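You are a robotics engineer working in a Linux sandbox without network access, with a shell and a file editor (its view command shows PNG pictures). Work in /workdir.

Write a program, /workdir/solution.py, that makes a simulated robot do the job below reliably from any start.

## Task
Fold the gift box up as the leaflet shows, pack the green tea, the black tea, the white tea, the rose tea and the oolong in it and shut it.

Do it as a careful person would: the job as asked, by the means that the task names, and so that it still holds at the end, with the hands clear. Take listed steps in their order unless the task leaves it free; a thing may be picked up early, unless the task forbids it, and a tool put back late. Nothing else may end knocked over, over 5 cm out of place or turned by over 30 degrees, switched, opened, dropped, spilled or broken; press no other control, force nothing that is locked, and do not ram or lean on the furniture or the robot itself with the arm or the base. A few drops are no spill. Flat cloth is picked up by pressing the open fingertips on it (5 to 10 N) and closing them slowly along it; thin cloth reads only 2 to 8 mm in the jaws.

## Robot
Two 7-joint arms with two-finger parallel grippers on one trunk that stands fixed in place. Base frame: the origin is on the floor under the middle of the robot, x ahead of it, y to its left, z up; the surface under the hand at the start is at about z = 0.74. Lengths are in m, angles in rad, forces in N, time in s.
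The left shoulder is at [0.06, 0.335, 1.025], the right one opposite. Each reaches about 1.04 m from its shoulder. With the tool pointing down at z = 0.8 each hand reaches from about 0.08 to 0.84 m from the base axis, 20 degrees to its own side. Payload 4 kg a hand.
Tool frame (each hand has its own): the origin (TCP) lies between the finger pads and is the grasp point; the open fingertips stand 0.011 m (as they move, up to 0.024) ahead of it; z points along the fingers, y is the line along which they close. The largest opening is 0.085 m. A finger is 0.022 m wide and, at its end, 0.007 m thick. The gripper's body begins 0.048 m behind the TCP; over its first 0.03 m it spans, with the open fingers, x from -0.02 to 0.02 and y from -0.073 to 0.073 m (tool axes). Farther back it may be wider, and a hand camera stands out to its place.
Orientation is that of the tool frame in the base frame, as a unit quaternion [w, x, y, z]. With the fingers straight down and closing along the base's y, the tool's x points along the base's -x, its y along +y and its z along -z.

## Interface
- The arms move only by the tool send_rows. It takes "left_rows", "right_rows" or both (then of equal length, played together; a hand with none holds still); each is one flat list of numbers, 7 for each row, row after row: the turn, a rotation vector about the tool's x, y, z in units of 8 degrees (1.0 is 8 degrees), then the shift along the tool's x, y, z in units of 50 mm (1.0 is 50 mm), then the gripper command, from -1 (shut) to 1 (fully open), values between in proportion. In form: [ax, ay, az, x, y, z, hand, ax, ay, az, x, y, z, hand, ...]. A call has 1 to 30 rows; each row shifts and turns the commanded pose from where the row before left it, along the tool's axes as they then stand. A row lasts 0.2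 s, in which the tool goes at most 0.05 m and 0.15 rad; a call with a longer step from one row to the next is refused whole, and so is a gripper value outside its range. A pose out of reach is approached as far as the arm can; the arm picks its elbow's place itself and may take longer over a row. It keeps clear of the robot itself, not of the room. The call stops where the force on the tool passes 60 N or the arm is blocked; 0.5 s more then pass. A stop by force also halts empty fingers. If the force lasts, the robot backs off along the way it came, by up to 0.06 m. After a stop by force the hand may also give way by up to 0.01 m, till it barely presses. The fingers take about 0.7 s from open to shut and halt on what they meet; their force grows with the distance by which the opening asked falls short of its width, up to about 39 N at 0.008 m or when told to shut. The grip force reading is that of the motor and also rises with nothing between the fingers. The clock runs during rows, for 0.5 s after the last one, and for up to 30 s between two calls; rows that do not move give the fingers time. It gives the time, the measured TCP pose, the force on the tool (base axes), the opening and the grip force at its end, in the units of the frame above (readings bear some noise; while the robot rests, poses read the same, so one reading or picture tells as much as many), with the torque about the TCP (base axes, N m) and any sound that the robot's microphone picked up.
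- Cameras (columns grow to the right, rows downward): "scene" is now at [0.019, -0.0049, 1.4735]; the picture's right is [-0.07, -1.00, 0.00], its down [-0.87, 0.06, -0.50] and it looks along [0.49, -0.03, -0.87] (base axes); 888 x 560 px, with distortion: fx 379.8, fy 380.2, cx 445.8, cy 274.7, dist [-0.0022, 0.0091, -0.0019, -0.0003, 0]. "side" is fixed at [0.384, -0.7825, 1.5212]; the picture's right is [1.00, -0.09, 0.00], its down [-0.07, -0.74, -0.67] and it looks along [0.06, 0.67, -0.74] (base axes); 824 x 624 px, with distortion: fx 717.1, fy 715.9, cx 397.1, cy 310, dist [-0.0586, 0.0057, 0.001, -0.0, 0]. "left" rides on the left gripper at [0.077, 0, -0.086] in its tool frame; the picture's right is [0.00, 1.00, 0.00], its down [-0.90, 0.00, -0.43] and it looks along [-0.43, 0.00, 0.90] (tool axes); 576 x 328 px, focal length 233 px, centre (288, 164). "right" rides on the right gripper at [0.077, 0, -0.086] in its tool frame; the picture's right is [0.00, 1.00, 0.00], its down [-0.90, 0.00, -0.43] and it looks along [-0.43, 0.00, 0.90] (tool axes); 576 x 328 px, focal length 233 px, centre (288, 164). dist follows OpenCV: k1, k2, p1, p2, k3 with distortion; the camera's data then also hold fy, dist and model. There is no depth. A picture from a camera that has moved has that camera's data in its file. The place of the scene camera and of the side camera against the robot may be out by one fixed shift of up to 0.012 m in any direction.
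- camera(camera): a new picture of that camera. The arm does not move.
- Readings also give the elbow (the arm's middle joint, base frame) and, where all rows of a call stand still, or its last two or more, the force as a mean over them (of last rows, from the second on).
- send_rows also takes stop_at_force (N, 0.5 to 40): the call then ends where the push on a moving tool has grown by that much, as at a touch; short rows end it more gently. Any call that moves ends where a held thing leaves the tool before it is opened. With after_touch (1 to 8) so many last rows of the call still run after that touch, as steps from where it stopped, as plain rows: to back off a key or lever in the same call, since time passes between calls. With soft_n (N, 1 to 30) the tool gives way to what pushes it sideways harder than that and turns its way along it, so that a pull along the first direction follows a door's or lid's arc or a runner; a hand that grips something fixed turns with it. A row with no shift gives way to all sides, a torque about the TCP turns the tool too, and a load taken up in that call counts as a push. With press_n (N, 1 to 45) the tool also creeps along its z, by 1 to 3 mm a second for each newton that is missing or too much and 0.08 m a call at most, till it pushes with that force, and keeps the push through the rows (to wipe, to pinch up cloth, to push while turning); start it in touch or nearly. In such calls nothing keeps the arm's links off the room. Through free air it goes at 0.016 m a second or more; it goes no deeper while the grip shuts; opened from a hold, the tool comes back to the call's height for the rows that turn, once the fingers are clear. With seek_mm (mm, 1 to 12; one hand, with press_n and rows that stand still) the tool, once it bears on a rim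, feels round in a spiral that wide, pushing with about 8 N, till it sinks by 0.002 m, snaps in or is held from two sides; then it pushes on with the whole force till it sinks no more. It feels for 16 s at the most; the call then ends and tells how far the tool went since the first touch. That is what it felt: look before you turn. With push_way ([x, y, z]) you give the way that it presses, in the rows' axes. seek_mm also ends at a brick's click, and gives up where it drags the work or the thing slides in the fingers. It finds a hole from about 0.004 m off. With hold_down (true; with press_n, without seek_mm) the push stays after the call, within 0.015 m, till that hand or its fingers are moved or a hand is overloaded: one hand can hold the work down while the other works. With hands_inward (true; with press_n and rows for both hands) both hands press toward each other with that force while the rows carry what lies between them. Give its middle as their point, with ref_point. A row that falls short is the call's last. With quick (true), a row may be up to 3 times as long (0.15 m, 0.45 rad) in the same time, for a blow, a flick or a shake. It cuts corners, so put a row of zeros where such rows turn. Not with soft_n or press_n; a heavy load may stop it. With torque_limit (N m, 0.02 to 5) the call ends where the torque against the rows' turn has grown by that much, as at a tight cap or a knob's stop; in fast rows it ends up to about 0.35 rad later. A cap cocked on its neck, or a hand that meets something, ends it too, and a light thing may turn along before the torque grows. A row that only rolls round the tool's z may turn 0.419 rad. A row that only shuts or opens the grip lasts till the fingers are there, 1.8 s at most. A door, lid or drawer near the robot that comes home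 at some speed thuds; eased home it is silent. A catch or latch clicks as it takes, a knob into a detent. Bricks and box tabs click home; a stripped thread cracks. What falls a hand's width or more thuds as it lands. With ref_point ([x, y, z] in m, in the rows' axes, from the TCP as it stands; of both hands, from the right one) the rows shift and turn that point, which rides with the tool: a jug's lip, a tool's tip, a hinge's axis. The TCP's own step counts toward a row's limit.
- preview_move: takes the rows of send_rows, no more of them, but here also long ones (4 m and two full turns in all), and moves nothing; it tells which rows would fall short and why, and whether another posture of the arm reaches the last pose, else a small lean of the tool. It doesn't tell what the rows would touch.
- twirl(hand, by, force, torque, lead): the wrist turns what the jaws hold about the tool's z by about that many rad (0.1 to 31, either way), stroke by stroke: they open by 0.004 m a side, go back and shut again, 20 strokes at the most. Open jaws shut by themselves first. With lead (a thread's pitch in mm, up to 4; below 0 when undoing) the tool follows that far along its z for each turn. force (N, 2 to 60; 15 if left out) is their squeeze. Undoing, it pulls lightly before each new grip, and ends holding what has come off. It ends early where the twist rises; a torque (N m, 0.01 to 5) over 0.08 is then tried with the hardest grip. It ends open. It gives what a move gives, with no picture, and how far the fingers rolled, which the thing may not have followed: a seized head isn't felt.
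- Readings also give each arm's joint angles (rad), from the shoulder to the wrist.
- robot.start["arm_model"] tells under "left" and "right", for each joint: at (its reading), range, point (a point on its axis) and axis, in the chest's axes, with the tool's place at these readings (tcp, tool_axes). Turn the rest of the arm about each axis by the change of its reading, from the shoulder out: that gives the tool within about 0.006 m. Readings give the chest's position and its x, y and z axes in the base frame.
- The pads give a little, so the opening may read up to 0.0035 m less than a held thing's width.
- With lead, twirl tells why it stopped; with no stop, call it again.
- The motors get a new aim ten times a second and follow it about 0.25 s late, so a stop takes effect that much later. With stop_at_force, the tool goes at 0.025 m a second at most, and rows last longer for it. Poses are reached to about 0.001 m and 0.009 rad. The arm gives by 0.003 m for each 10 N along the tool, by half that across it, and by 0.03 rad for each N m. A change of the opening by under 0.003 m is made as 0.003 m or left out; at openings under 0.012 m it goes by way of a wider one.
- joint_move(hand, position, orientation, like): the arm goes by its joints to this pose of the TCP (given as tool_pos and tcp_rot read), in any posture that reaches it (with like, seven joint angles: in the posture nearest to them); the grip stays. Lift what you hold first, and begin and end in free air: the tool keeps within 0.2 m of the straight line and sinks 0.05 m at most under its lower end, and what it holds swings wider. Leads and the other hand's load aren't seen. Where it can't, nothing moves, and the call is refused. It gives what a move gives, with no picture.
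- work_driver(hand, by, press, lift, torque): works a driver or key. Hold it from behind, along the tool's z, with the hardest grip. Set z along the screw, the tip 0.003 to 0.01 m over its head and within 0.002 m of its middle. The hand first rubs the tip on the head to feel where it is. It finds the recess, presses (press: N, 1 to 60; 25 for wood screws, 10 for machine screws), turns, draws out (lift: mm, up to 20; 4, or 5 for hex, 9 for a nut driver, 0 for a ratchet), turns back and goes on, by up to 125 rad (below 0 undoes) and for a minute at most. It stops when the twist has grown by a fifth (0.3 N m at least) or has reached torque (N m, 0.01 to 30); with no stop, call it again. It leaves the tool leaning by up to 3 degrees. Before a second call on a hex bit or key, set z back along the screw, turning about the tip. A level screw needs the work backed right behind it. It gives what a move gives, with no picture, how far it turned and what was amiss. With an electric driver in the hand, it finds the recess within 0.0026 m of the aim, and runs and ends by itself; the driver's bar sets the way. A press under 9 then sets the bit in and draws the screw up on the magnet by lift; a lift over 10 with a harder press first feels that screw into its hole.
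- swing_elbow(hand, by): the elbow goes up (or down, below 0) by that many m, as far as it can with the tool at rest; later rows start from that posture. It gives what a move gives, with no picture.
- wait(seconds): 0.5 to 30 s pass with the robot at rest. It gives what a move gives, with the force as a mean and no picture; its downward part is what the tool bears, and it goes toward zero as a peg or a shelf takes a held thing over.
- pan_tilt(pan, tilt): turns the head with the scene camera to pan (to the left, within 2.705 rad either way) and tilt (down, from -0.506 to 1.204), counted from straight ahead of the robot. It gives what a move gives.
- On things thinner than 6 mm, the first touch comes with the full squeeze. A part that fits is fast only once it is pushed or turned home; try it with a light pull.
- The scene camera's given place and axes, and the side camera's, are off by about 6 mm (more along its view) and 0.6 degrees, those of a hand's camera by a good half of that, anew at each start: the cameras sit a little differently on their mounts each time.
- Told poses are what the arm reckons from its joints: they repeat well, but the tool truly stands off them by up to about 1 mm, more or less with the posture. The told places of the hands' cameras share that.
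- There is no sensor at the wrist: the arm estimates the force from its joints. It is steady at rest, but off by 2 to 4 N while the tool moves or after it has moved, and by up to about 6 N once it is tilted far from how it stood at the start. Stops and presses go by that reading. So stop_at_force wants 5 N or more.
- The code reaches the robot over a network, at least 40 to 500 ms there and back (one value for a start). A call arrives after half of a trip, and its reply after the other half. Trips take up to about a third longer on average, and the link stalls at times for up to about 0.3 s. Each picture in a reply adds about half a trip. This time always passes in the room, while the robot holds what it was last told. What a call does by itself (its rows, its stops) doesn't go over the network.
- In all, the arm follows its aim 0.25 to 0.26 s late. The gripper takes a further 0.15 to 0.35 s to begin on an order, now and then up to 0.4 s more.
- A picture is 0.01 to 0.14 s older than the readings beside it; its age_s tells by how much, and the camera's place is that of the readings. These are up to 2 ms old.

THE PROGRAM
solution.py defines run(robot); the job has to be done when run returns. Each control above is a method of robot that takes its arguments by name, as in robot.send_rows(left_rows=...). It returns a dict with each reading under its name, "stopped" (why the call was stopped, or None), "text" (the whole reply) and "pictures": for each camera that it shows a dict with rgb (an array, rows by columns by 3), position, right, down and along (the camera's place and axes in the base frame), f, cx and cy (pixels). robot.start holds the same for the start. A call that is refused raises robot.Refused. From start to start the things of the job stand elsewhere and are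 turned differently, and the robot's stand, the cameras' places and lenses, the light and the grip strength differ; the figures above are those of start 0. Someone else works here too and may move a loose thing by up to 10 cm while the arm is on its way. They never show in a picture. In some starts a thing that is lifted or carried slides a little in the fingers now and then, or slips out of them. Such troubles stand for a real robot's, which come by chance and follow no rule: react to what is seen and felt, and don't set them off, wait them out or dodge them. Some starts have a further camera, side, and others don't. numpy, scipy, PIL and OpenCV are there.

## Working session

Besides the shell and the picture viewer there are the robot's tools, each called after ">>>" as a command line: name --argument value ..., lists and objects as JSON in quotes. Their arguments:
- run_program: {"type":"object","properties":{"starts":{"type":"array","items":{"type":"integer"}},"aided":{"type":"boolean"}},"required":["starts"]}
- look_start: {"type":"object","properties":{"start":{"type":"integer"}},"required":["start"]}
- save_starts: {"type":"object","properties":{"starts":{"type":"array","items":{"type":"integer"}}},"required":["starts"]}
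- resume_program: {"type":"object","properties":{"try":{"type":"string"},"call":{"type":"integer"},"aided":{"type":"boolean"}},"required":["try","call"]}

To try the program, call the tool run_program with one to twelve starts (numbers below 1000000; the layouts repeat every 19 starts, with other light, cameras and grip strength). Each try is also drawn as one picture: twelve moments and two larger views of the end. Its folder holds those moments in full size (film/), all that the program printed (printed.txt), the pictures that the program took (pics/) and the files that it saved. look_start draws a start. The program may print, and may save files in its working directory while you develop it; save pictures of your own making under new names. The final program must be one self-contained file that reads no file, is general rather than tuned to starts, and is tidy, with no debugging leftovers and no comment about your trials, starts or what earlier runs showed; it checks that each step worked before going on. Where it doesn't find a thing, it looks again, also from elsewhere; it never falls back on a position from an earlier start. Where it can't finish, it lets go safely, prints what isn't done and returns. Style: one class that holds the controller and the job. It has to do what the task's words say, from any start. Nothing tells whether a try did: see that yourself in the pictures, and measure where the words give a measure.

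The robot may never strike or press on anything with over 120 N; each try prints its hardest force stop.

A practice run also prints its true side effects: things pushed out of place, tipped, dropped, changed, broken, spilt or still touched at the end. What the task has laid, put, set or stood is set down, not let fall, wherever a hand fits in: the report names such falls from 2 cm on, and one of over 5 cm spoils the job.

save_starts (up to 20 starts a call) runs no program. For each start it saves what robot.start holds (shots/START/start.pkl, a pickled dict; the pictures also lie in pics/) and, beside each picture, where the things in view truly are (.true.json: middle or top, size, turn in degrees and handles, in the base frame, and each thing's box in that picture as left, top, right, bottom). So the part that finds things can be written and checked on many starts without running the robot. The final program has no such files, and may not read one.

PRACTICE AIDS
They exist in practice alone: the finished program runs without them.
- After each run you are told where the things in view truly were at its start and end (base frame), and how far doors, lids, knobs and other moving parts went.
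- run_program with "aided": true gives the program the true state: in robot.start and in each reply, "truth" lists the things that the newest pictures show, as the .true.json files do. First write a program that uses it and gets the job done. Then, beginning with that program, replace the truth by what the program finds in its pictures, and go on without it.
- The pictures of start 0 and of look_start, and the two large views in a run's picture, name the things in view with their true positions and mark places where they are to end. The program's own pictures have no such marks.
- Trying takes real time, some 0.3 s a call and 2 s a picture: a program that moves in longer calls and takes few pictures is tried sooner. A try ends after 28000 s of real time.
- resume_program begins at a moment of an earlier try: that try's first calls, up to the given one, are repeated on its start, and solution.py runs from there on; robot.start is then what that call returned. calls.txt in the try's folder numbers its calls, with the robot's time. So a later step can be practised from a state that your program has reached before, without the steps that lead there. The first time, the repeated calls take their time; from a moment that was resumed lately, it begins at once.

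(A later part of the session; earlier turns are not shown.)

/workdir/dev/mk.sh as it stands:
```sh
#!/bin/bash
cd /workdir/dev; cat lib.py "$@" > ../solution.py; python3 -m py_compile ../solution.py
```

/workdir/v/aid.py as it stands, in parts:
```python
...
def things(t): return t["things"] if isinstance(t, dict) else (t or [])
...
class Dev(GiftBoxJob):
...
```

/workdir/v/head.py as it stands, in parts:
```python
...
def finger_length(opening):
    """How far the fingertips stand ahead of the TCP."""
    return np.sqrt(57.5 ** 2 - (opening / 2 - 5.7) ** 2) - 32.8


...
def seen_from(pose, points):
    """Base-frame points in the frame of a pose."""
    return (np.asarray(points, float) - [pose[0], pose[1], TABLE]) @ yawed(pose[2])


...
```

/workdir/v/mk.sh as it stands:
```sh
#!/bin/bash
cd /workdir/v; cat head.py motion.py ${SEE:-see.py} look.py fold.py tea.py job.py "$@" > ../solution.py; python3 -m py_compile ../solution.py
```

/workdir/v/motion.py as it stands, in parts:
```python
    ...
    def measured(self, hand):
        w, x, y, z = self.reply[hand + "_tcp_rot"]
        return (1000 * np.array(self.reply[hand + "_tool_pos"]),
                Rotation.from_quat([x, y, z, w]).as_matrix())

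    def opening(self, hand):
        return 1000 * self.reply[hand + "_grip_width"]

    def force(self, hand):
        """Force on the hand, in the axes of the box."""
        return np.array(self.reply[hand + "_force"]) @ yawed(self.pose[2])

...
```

>>> run_program --starts '[48,50,51,52,53,54]'

```text
start 48: the program ran to its end; ended at 719 s after 401 calls; force stops 0; side effects: none; picture: runs/102_start48/film.png
truly, at the start (base frame, m): gift box middle [0.394, -0.016, 0.741], turned -113.0 degrees; green tea middle [0.31, 0.222, 0.748], turned 122.0 degrees; gift box inside top [0.396, -0.016, 0.743], turned -113.0 degrees; black tea middle [0.645, 0.282, 0.748], turned -97.0 degrees; white tea middle [0.444, 0.392, 0.748], turned 11.0 degrees; rose tea middle [0.656, -0.258, 0.748], turned 167.0 degrees; oolong middle [0.42, -0.289, 0.748], turned 34.0 degrees; gift box left side middle [0.438, 0.089, 0.741], turned to 0.0 degrees (shut 90.0, open 0.0); gift box right back ear middle [0.445, -0.16, 0.741], turned to 0.0 degrees (shut 90.0, open 0.0); gift box left front ear middle [0.341, 0.129, 0.741], turned to -0.0 degrees (shut 90.0, open 0.0); gift box right side middle [0.35, -0.12, 0.741], turned to 0.0 degrees (shut 90.0, open 0.0); gift box back wall middle [0.489, -0.056, 0.741], turned to -0.0 degrees (shut 90.0, open 0.0); gift box left back ear middle [0.532, 0.049, 0.741], turned to 0.0 degrees (shut 90.0, open 0.0); gift box right lid wing middle [0.542, -0.19, 0.741], turned to 0.0 degrees (shut 90.0, open 0.0); gift box lid middle [0.58, -0.094, 0.741], turned to 0.0 degrees (shut 90.0, open 0.0); gift box right front ear middle [0.253, -0.079, 0.741], turned to -0.0 degrees (shut 90.0, open 0.0)
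truly, at the end (base frame, m): gift box middle [0.419, -0.056, 0.741], turned -90.0 degrees; green tea middle [0.424, -0.056, 0.751], turned 90.0 degrees; gift box inside top [0.421, -0.056, 0.743], turned -90.0 degrees; black tea middle [0.455, -0.003, 0.751], turned -90.0 degrees; white tea middle [0.391, 0.001, 0.751], turned -1.0 degrees; rose tea middle [0.454, -0.109, 0.751], turned 179.0 degrees; oolong middle [0.389, -0.107, 0.751], turned -1.0 degrees; gift box right lid wing middle [0.423, -0.144, 0.768], turned to 87.8 degrees (shut 90.0, open 0.0); gift box right side middle [0.419, -0.148, 0.763], turned to 89.5 degrees (shut 90.0, open 0.0); gift box left lid wing middle [0.423, 0.031, 0.768], turned to 87.7 degrees (shut 90.0, open 0.0); gift box left side middle [0.419, 0.035, 0.763], turned to 89.5 degrees (shut 90.0, open 0.0); gift box right back ear middle [0.497, -0.124, 0.763], turned to 89.3 degrees (shut 90.0, open 0.0); gift box left back ear middle [0.497, 0.011, 0.763], turned to 89.3 degrees (shut 90.0, open 0.0); gift box right front ear middle [0.34, -0.121, 0.763], turned to 89.5 degrees (shut 90.0, open 0.0); gift box left front ear middle [0.34, 0.008, 0.763], turned to 89.5 degrees (shut 90.0, open 0.0); gift box lid middle [0.426, -0.056, 0.785], turned to 92.9 degrees (shut 90.0, open 0.0)
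truly, parts that move: gift box left side turns from 90 (shut) to 0 (open) degrees: 0 at the start, 0 to 150.1 on the way, 89.5 at the end; gift box right back ear turns from 90 (shut) to 0 (open) degrees: 0 at the start, -42.2 to 164.3 on the way, 89.3 at the end; gift box left front ear turns from 90 (shut) to 0 (open) degrees: -0 at the start, -42 to 162.8 on the way, 89.5 at the end; gift box right side turns from 90 (shut) to 0 (open) degrees: 0 at the start, 0 to 150.2 on the way, 89.5 at the end; gift box back wall turns from 90 (shut) to 0 (open) degrees: -0 at the start, -0.1 to 90.6 on the way, 87 at the end; gift box left back ear turns from 90 (shut) to 0 (open) degrees: 0 at the start, -42 to 164.8 on the way, 89.3 at the end; gift box right lid wing turns from 90 (shut) to 0 (open) degrees: 0 at the start, 0 to 153.8 on the way, 87.8 at the end; gift box lid turns from 90 (shut) to 0 (open) degrees: 0 at the start, -0.1 to 92.9 on the way, 92.9 at the end
slide the blank into place: stopped in row 3 (left hand): the held thing left the tool; the commanded pose is now the measured one
press the front wall home: the box seems to have moved
The box is folded, packed and shut.

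start 50: the program ran to its end; ended at 777 s after 424 calls; force stops 1, the hardest at 60 N; side effects: none; picture: runs/102_start50/film.png
truly, at the start (base frame, m): gift box middle [0.471, -0.014, 0.741], turned -84.0 degrees; green tea middle [0.501, 0.21, 0.748], turned 168.0 degrees; gift box inside top [0.473, -0.014, 0.743], turned -84.0 degrees; black tea middle [0.411, 0.303, 0.748], turned -75.0 degrees; white tea middle [0.583, 0.335, 0.748], turned 116.0 degrees; rose tea middle [0.588, -0.208, 0.748], turned -134.0 degrees; oolong middle [0.475, -0.318, 0.748], turned -174.0 degrees; gift box right side middle [0.482, -0.126, 0.741], turned to 0.0 degrees (shut 90.0, open 0.0); gift box right back ear middle [0.584, -0.116, 0.741], turned to 0.0 degrees (shut 90.0, open 0.0); gift box back wall middle [0.574, -0.004, 0.741], turned to -0.0 degrees (shut 90.0, open 0.0); gift box right front ear middle [0.378, -0.137, 0.741], turned to -0.0 degrees (shut 90.0, open 0.0); gift box right lid wing middle [0.685, -0.097, 0.741], turned to 0.0 degrees (shut 90.0, open 0.0); gift box front wall middle [0.368, -0.024, 0.741], turned to -0.0 degrees (shut 90.0, open 0.0); gift box lid middle [0.671, 0.006, 0.741], turned to 0.0 degrees (shut 90.0, open 0.0); gift box wall top middle [0.344, -0.027, 0.741], turned to -0.0 degrees (shut 90.0, open 0.0); gift box inner wall middle [0.319, -0.029, 0.741], turned to -0.0 degrees (shut 90.0, open 0.0)
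truly, at the end (base frame, m): gift box middle [0.417, -0.055, 0.741], turned -90.0 degrees; green tea middle [0.42, -0.055, 0.751], turned -179.0 degrees; gift box inside top [0.419, -0.055, 0.743], turned -90.0 degrees; black tea middle [0.45, -0.002, 0.751], turned -90.0 degrees; white tea middle [0.388, -0.001, 0.751], turned 91.0 degrees; rose tea middle [0.453, -0.106, 0.751], turned 1.0 degrees; oolong middle [0.389, -0.108, 0.751], turned -180.0 degrees; gift box left lid wing middle [0.421, 0.033, 0.768], turned to 89.0 degrees (shut 90.0, open 0.0); gift box right lid wing middle [0.422, -0.142, 0.768], turned to 88.7 degrees (shut 90.0, open 0.0); gift box left side middle [0.417, 0.037, 0.763], turned to 89.1 degrees (shut 90.0, open 0.0); gift box right side middle [0.418, -0.147, 0.763], turned to 89.1 degrees (shut 90.0, open 0.0); gift box left back ear middle [0.495, 0.013, 0.763], turned to 89.3 degrees (shut 90.0, open 0.0); gift box right back ear middle [0.496, -0.122, 0.763], turned to 89.3 degrees (shut 90.0, open 0.0); gift box right front ear middle [0.339, -0.12, 0.763], turned to 89.5 degrees (shut 90.0, open 0.0); gift box left front ear middle [0.339, 0.01, 0.763], turned to 89.5 degrees (shut 90.0, open 0.0); gift box lid middle [0.424, -0.055, 0.784], turned to 93.0 degrees (shut 90.0, open 0.0)
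truly, parts that move: gift box right side turns from 90 (shut) to 0 (open) degrees: 0 at the start, 0 to 151.8 on the way, 89.1 at the end; gift box right back ear turns from 90 (shut) to 0 (open) degrees: 0 at the start, -48.3 to 166.2 on the way, 89.3 at the end; gift box back wall turns from 90 (shut) to 0 (open) degrees: -0 at the start, -0.1 to 90.7 on the way, 87 at the end; gift box right front ear turns from 90 (shut) to 0 (open) degrees: -0 at the start, -48.4 to 162.7 on the way, 89.5 at the end; gift box right lid wing turns from 90 (shut) to 0 (open) degrees: 0 at the start, 0 to 155 on the way, 88.7 at the end; gift box front wall turns from 90 (shut) to 0 (open) degrees: -0 at the start, -0 to 90.6 on the way, 89.3 at the end; gift box lid turns from 90 (shut) to 0 (open) degrees: 0 at the start, -0.1 to 93 on the way, 93 at the end; gift box wall top turns from 90 (shut) to 0 (open) degrees: -0 at the start, -0.1 to 98 on the way, 89.2 at the end
slide the blank into place: the box seems to have moved
fold the flap in: stopped in row 1 (left hand): the force on the tool passed its limit at 60 N (the readings are from after the stop); the commanded pose is now the measured one
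pack the green tea: stopped in row 4 (left hand): the held thing left the tool; the commanded pose is now the measured one
The box is folded, packed and shut.

start 51: the program ran to its end; ended at 761 s after 415 calls; force stops 0; side effects: none; picture: runs/102_start51/film.png
truly, at the start (base frame, m): gift box middle [0.57, -0.021, 0.741], turned -59.0 degrees; green tea middle [0.402, 0.208, 0.748], turned 24.0 degrees; gift box inside top [0.572, -0.02, 0.743], turned -59.0 degrees; black tea middle [0.506, 0.18, 0.748], turned -114.0 degrees; white tea middle [0.541, 0.363, 0.748], turned 116.0 degrees; rose tea middle [0.693, -0.243, 0.748], turned 160.0 degrees; oolong middle [0.472, -0.256, 0.748], turned -156.0 degrees; gift box inner wall middle [0.439, -0.099, 0.741], turned to 0.0 degrees (shut 90.0, open 0.0); gift box wall top middle [0.46, -0.087, 0.741], turned to -0.0 degrees (shut 90.0, open 0.0); gift box front wall middle [0.482, -0.074, 0.741], turned to -0.0 degrees (shut 90.0, open 0.0); gift box right front ear middle [0.537, -0.172, 0.741], turned to -0.0 degrees (shut 90.0, open 0.0); gift box left front ear middle [0.422, 0.022, 0.741], turned to -0.0 degrees (shut 90.0, open 0.0); gift box right side middle [0.628, -0.119, 0.741], turned to 0.0 degrees (shut 90.0, open 0.0); gift box left back ear middle [0.601, 0.128, 0.741], turned to 0.0 degrees (shut 90.0, open 0.0); gift box left side middle [0.513, 0.076, 0.741], turned to 0.0 degrees (shut 90.0, open 0.0); gift box left lid wing middle [0.693, 0.172, 0.741], turned to 0.0 degrees (shut 90.0, open 0.0)
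truly, at the end (base frame, m): gift box middle [0.414, -0.056, 0.741], turned -91.0 degrees; green tea middle [0.416, -0.055, 0.751], turned 0.0 degrees; gift box inside top [0.416, -0.056, 0.743], turned -91.0 degrees; black tea middle [0.449, -0.003, 0.751], turned -90.0 degrees; white tea middle [0.385, -0.002, 0.751], turned 89.0 degrees; rose tea middle [0.448, -0.112, 0.751], turned 90.0 degrees; oolong middle [0.385, -0.11, 0.751], turned 180.0 degrees; gift box left lid wing middle [0.419, 0.031, 0.769], turned to 88.1 degrees (shut 90.0, open 0.0); gift box right lid wing middle [0.417, -0.143, 0.769], turned to 88.9 degrees (shut 90.0, open 0.0); gift box left side middle [0.415, 0.036, 0.763], turned to 89.1 degrees (shut 90.0, open 0.0); gift box right side middle [0.413, -0.148, 0.763], turned to 89.1 degrees (shut 90.0, open 0.0); gift box right back ear middle [0.492, -0.124, 0.763], turned to 89.3 degrees (shut 90.0, open 0.0); gift box left back ear middle [0.493, 0.011, 0.763], turned to 89.3 degrees (shut 90.0, open 0.0); gift box left front ear middle [0.336, 0.009, 0.763], turned to 89.5 degrees (shut 90.0, open 0.0); gift box right front ear middle [0.335, -0.12, 0.763], turned to 89.5 degrees (shut 90.0, open 0.0); gift box lid middle [0.421, -0.056, 0.785], turned to 92.4 degrees (shut 90.0, open 0.0)
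truly, parts that move: gift box inner wall turns from 90 (shut) to 0 (open) degrees: 0 at the start, -0.5 to 108.7 on the way, 90.3 at the end; gift box wall top turns from 90 (shut) to 0 (open) degrees: -0 at the start, -0 to 96.5 on the way, 88.7 at the end; gift box front wall turns from 90 (shut) to 0 (open) degrees: -0 at the start, -0 to 91.1 on the way, 89.3 at the end; gift box right front ear turns from 90 (shut) to 0 (open) degrees: -0 at the start, -42 to 166.4 on the way, 89.5 at the end; gift box left front ear turns from 90 (shut) to 0 (open) degrees: -0 at the start, -33.5 to 161.8 on the way, 89.5 at the end; gift box right side turns from 90 (shut) to 0 (open) degrees: 0 at the start, 0 to 150.1 on the way, 89.1 at the end; gift box left back ear turns from 90 (shut) to 0 (open) degrees: 0 at the start, -33.4 to 162.2 on the way, 89.3 at the end; gift box left side turns from 90 (shut) to 0 (open) degrees: 0 at the start, 0 to 148 on the way, 89.1 at the end
pack the green tea: stopped in row 13 (left hand): the held thing left the tool; the commanded pose is now the measured one
The box is folded, packed and shut.

start 52: the program ran to its end; ended at 668 s after 400 calls; force stops 0; side effects: none; picture: runs/102_start52/film.png
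truly, at the start (base frame, m): gift box middle [0.509, -0.079, 0.741], turned -70.0 degrees; green tea middle [0.389, 0.137, 0.748], turned -101.0 degrees; gift box inside top [0.511, -0.078, 0.743], turned -70.0 degrees; black tea middle [0.615, 0.236, 0.748], turned 62.0 degrees; white tea middle [0.449, 0.278, 0.748], turned -16.0 degrees; rose tea middle [0.41, -0.363, 0.748], turned 94.0 degrees; oolong middle [0.49, -0.346, 0.748], turned 177.0 degrees; gift box left back ear middle [0.567, 0.062, 0.741], turned to 0.0 degrees (shut 90.0, open 0.0); gift box right front ear middle [0.448, -0.221, 0.741], turned to -0.0 degrees (shut 90.0, open 0.0); gift box left side middle [0.471, 0.028, 0.741], turned to 0.0 degrees (shut 90.0, open 0.0); gift box right side middle [0.547, -0.185, 0.741], turned to 0.0 degrees (shut 90.0, open 0.0); gift box left lid wing middle [0.666, 0.088, 0.741], turned to 0.0 degrees (shut 90.0, open 0.0); gift box right back ear middle [0.644, -0.15, 0.741], turned to 0.0 degrees (shut 90.0, open 0.0); gift box left front ear middle [0.372, -0.008, 0.741], turned to -0.0 degrees (shut 90.0, open 0.0); gift box back wall middle [0.606, -0.044, 0.741], turned to -0.0 degrees (shut 90.0, open 0.0); gift box front wall middle [0.412, -0.114, 0.741], turned to -0.0 degrees (shut 90.0, open 0.0)
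truly, at the end (base frame, m): gift box middle [0.417, -0.053, 0.741], turned -90.0 degrees; green tea middle [0.421, -0.053, 0.751], turned -89.0 degrees; gift box inside top [0.419, -0.053, 0.743], turned -90.0 degrees; black tea middle [0.452, 0.001, 0.751], turned 91.0 degrees; white tea middle [0.388, 0.001, 0.751], turned 1.0 degrees; rose tea middle [0.453, -0.104, 0.751], turned 91.0 degrees; oolong middle [0.389, -0.106, 0.751], turned -180.0 degrees; gift box left lid wing middle [0.421, 0.035, 0.768], turned to 87.5 degrees (shut 90.0, open 0.0); gift box left side middle [0.417, 0.038, 0.763], turned to 89.8 degrees (shut 90.0, open 0.0); gift box right lid wing middle [0.422, -0.141, 0.768], turned to 87.8 degrees (shut 90.0, open 0.0); gift box right side middle [0.418, -0.145, 0.763], turned to 89.7 degrees (shut 90.0, open 0.0); gift box left back ear middle [0.495, 0.015, 0.763], turned to 89.3 degrees (shut 90.0, open 0.0); gift box right back ear middle [0.496, -0.12, 0.763], turned to 89.3 degrees (shut 90.0, open 0.0); gift box left front ear middle [0.338, 0.011, 0.763], turned to 89.5 degrees (shut 90.0, open 0.0); gift box right front ear middle [0.339, -0.118, 0.763], turned to 89.5 degrees (shut 90.0, open 0.0); gift box lid middle [0.425, -0.053, 0.784], turned to 93.0 degrees (shut 90.0, open 0.0)
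truly, parts that move: gift box left back ear turns from 90 (shut) to 0 (open) degrees: 0 at the start, -51.9 to 165.6 on the way, 89.3 at the end; gift box right front ear turns from 90 (shut) to 0 (open) degrees: -0 at the start, -39 to 167.7 on the way, 89.5 at the end; gift box left side turns from 90 (shut) to 0 (open) degrees: 0 at the start, 0 to 152.7 on the way, 89.8 at the end; gift box right side turns from 90 (shut) to 0 (open) degrees: 0 at the start, 0 to 149.4 on the way, 89.7 at the end; gift box left lid wing turns from 90 (shut) to 0 (open) degrees: 0 at the start, 0 to 153.1 on the way, 87.5 at the end; gift box right back ear turns from 90 (shut) to 0 (open) degrees: 0 at the start, -38.9 to 163.5 on the way, 89.3 at the end; gift box left front ear turns from 90 (shut) to 0 (open) degrees: -0 at the start, -51.9 to 165.4 on the way, 89.5 at the end; gift box back wall turns from 90 (shut) to 0 (open) degrees: -0 at the start, -0.1 to 90.6 on the way, 87 at the end
pack the green tea: stopped in row 6 (left hand): the held thing left the tool; the commanded pose is now the measured one
The box is folded, packed and shut.

start 53: the program ran to its end; ended at 726 s after 441 calls; force stops 0; side effects: none; picture: runs/102_start53/film.png
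truly, at the start (base frame, m): gift box middle [0.473, 0.062, 0.741], turned -115.0 degrees; green tea middle [0.31, 0.189, 0.748], turned 68.0 degrees; gift box inside top [0.475, 0.061, 0.743], turned -115.0 degrees; black tea middle [0.372, 0.278, 0.748], turned -1.0 degrees; white tea middle [0.63, 0.269, 0.748], turned 115.0 degrees; rose tea middle [0.376, -0.242, 0.748], turned 9.0 degrees; oolong middle [0.477, -0.191, 0.748], turned -27.0 degrees; gift box right back ear middle [0.519, -0.084, 0.741], turned to 0.0 degrees (shut 90.0, open 0.0); gift box right lid wing middle [0.615, -0.118, 0.741], turned to 0.0 degrees (shut 90.0, open 0.0); gift box right side middle [0.426, -0.041, 0.741], turned to 0.0 degrees (shut 90.0, open 0.0); gift box back wall middle [0.567, 0.018, 0.741], turned to -0.0 degrees (shut 90.0, open 0.0); gift box lid middle [0.656, -0.023, 0.741], turned to 0.0 degrees (shut 90.0, open 0.0); gift box lid flap middle [0.741, -0.062, 0.741], turned to 0.0 degrees (shut 90.0, open 0.0); gift box right front ear middle [0.33, 0.003, 0.741], turned to -0.0 degrees (shut 90.0, open 0.0); gift box left lid wing middle [0.702, 0.07, 0.741], turned to 0.0 degrees (shut 90.0, open 0.0); gift box left back ear middle [0.614, 0.121, 0.741], turned to 0.0 degrees (shut 90.0, open 0.0)
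truly, at the end (base frame, m): gift box middle [0.416, -0.054, 0.741], turned -90.0 degrees; green tea middle [0.418, -0.055, 0.751], turned 90.0 degrees; gift box inside top [0.417, -0.054, 0.743], turned -90.0 degrees; black tea middle [0.45, -0.001, 0.751], turned 0.0 degrees; white tea middle [0.386, -0.002, 0.751], turned 90.0 degrees; rose tea middle [0.449, -0.108, 0.751], turned 0.0 degrees; oolong middle [0.386, -0.108, 0.751], turned 0.0 degrees; gift box left lid wing middle [0.42, 0.033, 0.769], turned to 88.5 degrees (shut 90.0, open 0.0); gift box left side middle [0.416, 0.038, 0.763], turned to 89.1 degrees (shut 90.0, open 0.0); gift box right lid wing middle [0.42, -0.142, 0.769], turned to 87.9 degrees (shut 90.0, open 0.0); gift box right side middle [0.416, -0.146, 0.763], turned to 89.1 degrees (shut 90.0, open 0.0); gift box left back ear middle [0.494, 0.013, 0.763], turned to 89.3 degrees (shut 90.0, open 0.0); gift box right back ear middle [0.494, -0.121, 0.763], turned to 89.3 degrees (shut 90.0, open 0.0); gift box left front ear middle [0.337, 0.011, 0.763], turned to 89.5 degrees (shut 90.0, open 0.0); gift box right front ear middle [0.337, -0.119, 0.763], turned to 89.5 degrees (shut 90.0, open 0.0); gift box lid middle [0.423, -0.054, 0.785], turned to 92.6 degrees (shut 90.0, open 0.0)
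truly, parts that move: gift box right back ear turns from 90 (shut) to 0 (open) degrees: 0 at the start, -49.6 to 167.5 on the way, 89.3 at the end; gift box right lid wing turns from 90 (shut) to 0 (open) degrees: 0 at the start, 0 to 153.7 on the way, 87.9 at the end; gift box right side turns from 90 (shut) to 0 (open) degrees: 0 at the start, 0 to 152.1 on the way, 89.1 at the end; gift box back wall turns from 90 (shut) to 0 (open) degrees: -0 at the start, -0.1 to 90.7 on the way, 87 at the end; gift box lid turns from 90 (shut) to 0 (open) degrees: 0 at the start, -0.1 to 92.6 on the way, 92.6 at the end; gift box lid flap turns from 90 (shut) to 0 (open) degrees: 0 at the start, 0 to 111.3 on the way, 86.7 at the end; gift box right front ear turns from 90 (shut) to 0 (open) degrees: -0 at the start, -49.6 to 164.9 on the way, 89.5 at the end; gift box left lid wing turns from 90 (shut) to 0 (open) degrees: 0 at the start, 0 to 155.1 on the way, 88.5 at the end
slide the blank into place: the green tea is no longer there
The box is folded, packed and shut.

start 54: the program ran to its end; ended at 717 s after 408 calls; force stops 0; side effects: none; picture: runs/102_start54/film.png
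truly, at the start (base frame, m): gift box middle [0.452, 0.014, 0.741], turned -92.0 degrees; green tea middle [0.455, 0.45, 0.748], turned 97.0 degrees; gift box inside top [0.454, 0.014, 0.743], turned -92.0 degrees; black tea middle [0.587, 0.334, 0.748], turned 130.0 degrees; white tea middle [0.47, 0.315, 0.748], turned 82.0 degrees; rose tea middle [0.53, -0.178, 0.748], turned 47.0 degrees; oolong middle [0.521, -0.257, 0.748], turned -140.0 degrees; gift box right side middle [0.447, -0.099, 0.741], turned to 0.0 degrees (shut 90.0, open 0.0); gift box right front ear middle [0.342, -0.095, 0.741], turned to -0.0 degrees (shut 90.0, open 0.0); gift box right back ear middle [0.55, -0.103, 0.741], turned to 0.0 degrees (shut 90.0, open 0.0); gift box front wall middle [0.349, 0.018, 0.741], turned to -0.0 degrees (shut 90.0, open 0.0); gift box left side middle [0.457, 0.127, 0.741], turned to 0.0 degrees (shut 90.0, open 0.0); gift box back wall middle [0.555, 0.009, 0.741], turned to -0.0 degrees (shut 90.0, open 0.0); gift box wall top middle [0.324, 0.019, 0.741], turned to -0.0 degrees (shut 90.0, open 0.0); gift box left back ear middle [0.559, 0.122, 0.741], turned to 0.0 degrees (shut 90.0, open 0.0); gift box inner wall middle [0.3, 0.02, 0.741], turned to -0.0 degrees (shut 90.0, open 0.0)
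truly, at the end (base frame, m): gift box middle [0.416, -0.053, 0.741], turned -90.0 degrees; green tea middle [0.419, -0.052, 0.751], turned 91.0 degrees; gift box inside top [0.418, -0.053, 0.743], turned -90.0 degrees; black tea middle [0.45, 0.001, 0.751], turned -180.0 degrees; white tea middle [0.386, 0.0, 0.751], turned 90.0 degrees; rose tea middle [0.453, -0.106, 0.751], turned -179.0 degrees; oolong middle [0.389, -0.106, 0.751], turned -89.0 degrees; gift box left lid wing middle [0.42, 0.034, 0.768], turned to 87.6 degrees (shut 90.0, open 0.0); gift box left side middle [0.416, 0.038, 0.763], turned to 89.9 degrees (shut 90.0, open 0.0); gift box right lid wing middle [0.421, -0.141, 0.768], turned to 88.1 degrees (shut 90.0, open 0.0); gift box right side middle [0.417, -0.145, 0.763], turned to 89.8 degrees (shut 90.0, open 0.0); gift box left back ear middle [0.494, 0.015, 0.763], turned to 89.3 degrees (shut 90.0, open 0.0); gift box right back ear middle [0.495, -0.12, 0.763], turned to 89.3 degrees (shut 90.0, open 0.0); gift box left front ear middle [0.337, 0.011, 0.763], turned to 89.5 degrees (shut 90.0, open 0.0); gift box right front ear middle [0.338, -0.118, 0.763], turned to 89.5 degrees (shut 90.0, open 0.0); gift box lid middle [0.423, -0.053, 0.785], turned to 92.9 degrees (shut 90.0, open 0.0)
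truly, parts that move: gift box right side turns from 90 (shut) to 0 (open) degrees: 0 at the start, 0 to 149.1 on the way, 89.8 at the end; gift box right front ear turns from 90 (shut) to 0 (open) degrees: -0 at the start, -37.9 to 165.3 on the way, 89.5 at the end; gift box right back ear turns from 90 (shut) to 0 (open) degrees: 0 at the start, -37.9 to 164.3 on the way, 89.3 at the end; gift box front wall turns from 90 (shut) to 0 (open) degrees: -0 at the start, -0 to 90.8 on the way, 89.3 at the end; gift box left side turns from 90 (shut) to 0 (open) degrees: 0 at the start, 0 to 152.3 on the way, 89.9 at the end; gift box back wall turns from 90 (shut) to 0 (open) degrees: -0 at the start, -0.1 to 90.6 on the way, 87 at the end; gift box wall top turns from 90 (shut) to 0 (open) degrees: -0 at the start, -0.5 to 98.7 on the way, 90.5 at the end; gift box left back ear turns from 90 (shut) to 0 (open) degrees: 0 at the start, -50.4 to 165.9 on the way, 89.3 at the end
pack the black tea: stopped in row 7 (left hand): the held thing left the tool; the commanded pose is now the measured one
pack the black tea: the black tea is no longer there
The box is folded, packed and shut.
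```

```bash
cd /workdir; grep -l "force on the tool passed" runs/0[7-9]*/printed.txt runs/10*/printed.txt | while read f; do echo "$f: $(grep 'force on the tool passed' $f | cut -c1-70 | tr '\n' '|')"; done; ls -d runs/0[7-9]*_start* runs/10*_start* | wc -l; sed -n 255,300p runs/102_start50/calls.txt | tr '\n' ';'
```

```text
runs/076_start33/printed.txt: fold the flap in: stopped in row 2 (left hand): the force on the tool |
runs/098_start45/printed.txt: fold the flap in: stopped in row 3 (left hand): the force on the tool |
runs/099_start45/printed.txt: {'stopped': 'stopped in row 3 (left hand): the force on the tool passe|
runs/102_start50/printed.txt: fold the flap in: stopped in row 1 (left hand): the force on the tool |
75
255 480.6 s send_rows;256 483.1 s send_rows;257 485.3 s send_rows;258 486.4 s send_rows;259 490.5 s send_rows;260 490.7 s camera;261 491.0 s camera;262 491.4 s camera;263 497.3 s send_rows;264 497.5 s camera;265 497.9 s camera;266 499.6 s send_rows;267 500.9 s send_rows;268 501.8 s send_rows;269 502.7 s send_rows;270 503.6 s send_rows;271 505.9 s send_rows;272 508.0 s send_rows;273 512.3 s send_rows;274 513.9 s send_rows;275 515.3 s send_rows;276 519.4 s send_rows;277 519.6 s camera;278 519.9 s camera;279 520.2 s camera;280 524.8 s send_rows;281 525.0 s camera;282 525.3 s camera;283 528.5 s send_rows;284 530.0 s send_rows;285 532.1 s send_rows;286 535.3 s send_rows;287 539.0 s send_rows;288 542.9 s send_rows;289 546.2 s send_rows;290 548.7 s send_rows;291 548.9 s camera;292 549.3 s camera;293 549.6 s camera;294 556.4 s send_rows;295 556.6 s camera;296 559.3 s send_rows;297 560.4 s send_rows;298 561.3 s send_rows;299 565.2 s send_rows;300 565.5 s camera;
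```

```bash
cd /workdir && sed -n 232,262p runs/102_start50/calls.txt | tr '\n' ';'; echo; grep -n "stopped in row" -B6 -A3 runs/076_start33/log.txt 2>/dev/null | cut -c1-220 | head -30
```

```text
232 438.4 s send_rows;233 444.7 s send_rows;234 447.0 s send_rows;235 448.3 s send_rows;236 452.2 s send_rows;237 452.4 s camera;238 452.7 s camera;239 453.0 s camera;240 457.4 s send_rows;241 457.6 s camera;242 460.7 s send_rows;243 462.2 s send_rows;244 464.9 s send_rows;245 465.8 s send_rows;246 469.1 s send_rows;247 469.3 s camera;248 469.6 s camera;249 469.9 s camera;250 476.1 s send_rows;251 476.3 s camera;252 476.6 s camera;253 478.4 s send_rows;254 479.7 s send_rows;255 480.6 s send_rows;256 483.1 s send_rows;257 485.3 s send_rows;258 486.4 s send_rows;259 490.5 s send_rows;260 490.7 s camera;261 491.0 s camera;262 491.4 s camera;
```

```bash
cd /workdir && cat > /tmp/probe.py <<'EOF'

def run(robot):
    j = Dev(robot)
    j.pose = np.array([378, -55, 0.0])
    def rep(tag):
        q, Q = j.measured("left")
        b = [(t["centre"], t["yaw"]) for t in things(j.reply.get("truth")) if t["name"] == "gift box"]
        print(tag, seen_from(j.pose, q + Q[:, 2] * finger_length(0)), j.force("left"), j.reply["left_ft_torque"], j.opening("left"), j.reply["left_grip_force"], b, j.reply["stopped"])
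    rep("start")
    Q = j.measured("left")[1]
    for n in range(6):
        j.reply = robot.send_rows(left_rows=[0, 0, 0, *(np.array([0, 0, -1.5]) @ Q / 50).tolist(), -1])
        rep(n)
        if j.reply["stopped"]: break
EOF
v/mk.sh aid.py /tmp/probe.py
```

```text
(no output)
```

>>> resume_program --try "102_start50" --call 254 --aided true

```text
start 50: the program ran to its end; ended at 485 s after 6 calls; force stops 0; side effects: gb box lid is still touched; picture: runs/103_start50/film.png
truly, at the start (base frame, m): gift box middle [0.471, -0.014, 0.741], turned -84.0 degrees; green tea middle [0.501, 0.21, 0.748], turned 168.0 degrees; gift box inside top [0.473, -0.014, 0.743], turned -84.0 degrees; black tea middle [0.411, 0.303, 0.748], turned -75.0 degrees; white tea middle [0.583, 0.335, 0.748], turned 116.0 degrees; rose tea middle [0.588, -0.208, 0.748], turned -134.0 degrees; oolong middle [0.475, -0.318, 0.748], turned -174.0 degrees; gift box right side middle [0.482, -0.126, 0.741], turned to 0.0 degrees (shut 90.0, open 0.0); gift box right back ear middle [0.584, -0.116, 0.741], turned to 0.0 degrees (shut 90.0, open 0.0); gift box back wall middle [0.574, -0.004, 0.741], turned to -0.0 degrees (shut 90.0, open 0.0); gift box right front ear middle [0.378, -0.137, 0.741], turned to -0.0 degrees (shut 90.0, open 0.0); gift box right lid wing middle [0.685, -0.097, 0.741], turned to 0.0 degrees (shut 90.0, open 0.0); gift box front wall middle [0.368, -0.024, 0.741], turned to -0.0 degrees (shut 90.0, open 0.0); gift box lid middle [0.671, 0.006, 0.741], turned to 0.0 degrees (shut 90.0, open 0.0); gift box wall top middle [0.344, -0.027, 0.741], turned to -0.0 degrees (shut 90.0, open 0.0); gift box inner wall middle [0.319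, -0.029, 0.741], turned to -0.0 degrees (shut 90.0, open 0.0)
truly, at the end (base frame, m): gift box middle [0.379, -0.055, 0.742], turned -90.0 degrees; green tea middle [0.501, 0.21, 0.748], turned 168.0 degrees; gift box inside top [0.38, -0.055, 0.743], turned -90.0 degrees; black tea middle [0.411, 0.303, 0.748], turned -75.0 degrees; white tea middle [0.583, 0.335, 0.748], turned 116.0 degrees; rose tea middle [0.587, -0.271, 0.748], turned -134.0 degrees; oolong middle [0.475, -0.318, 0.748], turned -174.0 degrees; gift box back wall middle [0.482, -0.056, 0.741], turned to -0.1 degrees (shut 90.0, open 0.0); gift box lid middle [0.58, -0.057, 0.741], turned to 0.1 degrees (shut 90.0, open 0.0); gift box lid flap middle [0.673, -0.057, 0.742], turned to 0.1 degrees (shut 90.0, open 0.0); gift box left back ear middle [0.456, 0.012, 0.763], turned to 93.8 degrees (shut 90.0, open 0.0); gift box right back ear middle [0.454, -0.123, 0.763], turned to 94.6 degrees (shut 90.0, open 0.0); gift box left lid wing middle [0.583, 0.031, 0.758], turned to 89.2 degrees (shut 90.0, open 0.0); gift box right lid wing middle [0.582, -0.144, 0.758], turned to 88.9 degrees (shut 90.0, open 0.0); gift box left side middle [0.379, 0.037, 0.763], turned to 89.1 degrees (shut 90.0, open 0.0); gift box right side middle [0.378, -0.147, 0.763], turned to 89.1 degrees (shut 90.0, open 0.0)
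truly, parts that move: gift box right side turns from 90 (shut) to 0 (open) degrees: 0 at the start, 0 to 151.8 on the way, 89.1 at the end; gift box right back ear turns from 90 (shut) to 0 (open) degrees: 0 at the start, -48.3 to 166.2 on the way, 94.6 at the end; gift box back wall turns from 90 (shut) to 0 (open) degrees: -0 at the start, -0.1 to 0.1 on the way, -0.1 at the end; gift box right front ear turns from 90 (shut) to 0 (open) degrees: -0 at the start, -48.4 to 162.7 on the way, 89.5 at the end; gift box right lid wing turns from 90 (shut) to 0 (open) degrees: 0 at the start, 0 to 155 on the way, 88.9 at the end; gift box front wall turns from 90 (shut) to 0 (open) degrees: -0 at the start, -0 to 90.3 on the way, 89.3 at the end; gift box lid turns from 90 (shut) to 0 (open) degrees: 0 at the start, -0.1 to 0.1 on the way, 0.1 at the end; gift box wall top turns from 90 (shut) to 0 (open) degrees: -0 at the start, -0.1 to 98 on the way, 88.6 at the end
start [160.6  -0.5   6.3] [-8.1  9.2 31.4] [0.03, 0.14, -0.24] 0.0 20.0 [([0.379, -0.055, 0.742], -90.0)] None
0 [160.6  -0.5   6.3] [-8.7  9.7 33.2] [0.04, 0.14, -0.24] 0.0 20.0 [([0.379, -0.055, 0.742], -90.0)] None
1 [160.6  -0.6   6.3] [-9.6 10.6 36.3] [0.06, 0.17, -0.25] 0.0 20.0 [([0.379, -0.055, 0.742], -90.0)] None
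2 [160.6  -0.5   6.3] [-10.1  11.   38. ] [0.08, 0.18, -0.25] 0.0 19.8 [([0.379, -0.055, 0.742], -90.0)] None
3 [160.7  -0.5   6.3] [-12.6  12.4  41.8] [0.12, 0.26, -0.21] 0.0 19.5 [([0.379, -0.055, 0.742], -90.0)] None
4 [160.7  -0.6   6.2] [-13.   12.8  43.3] [0.12, 0.26, -0.22] 0.0 19.6 [([0.379, -0.055, 0.742], -90.0)] None
5 [160.7  -0.7   6.2] [-14.   13.6  46.3] [0.14, 0.29, -0.22] 0.0 20.6 [([0.379, -0.055, 0.742], -90.0)] None
```

```bash
cd /workdir && v/mk.sh && cmp solution.py v/sol_098.py && echo same
```

```text
same
```

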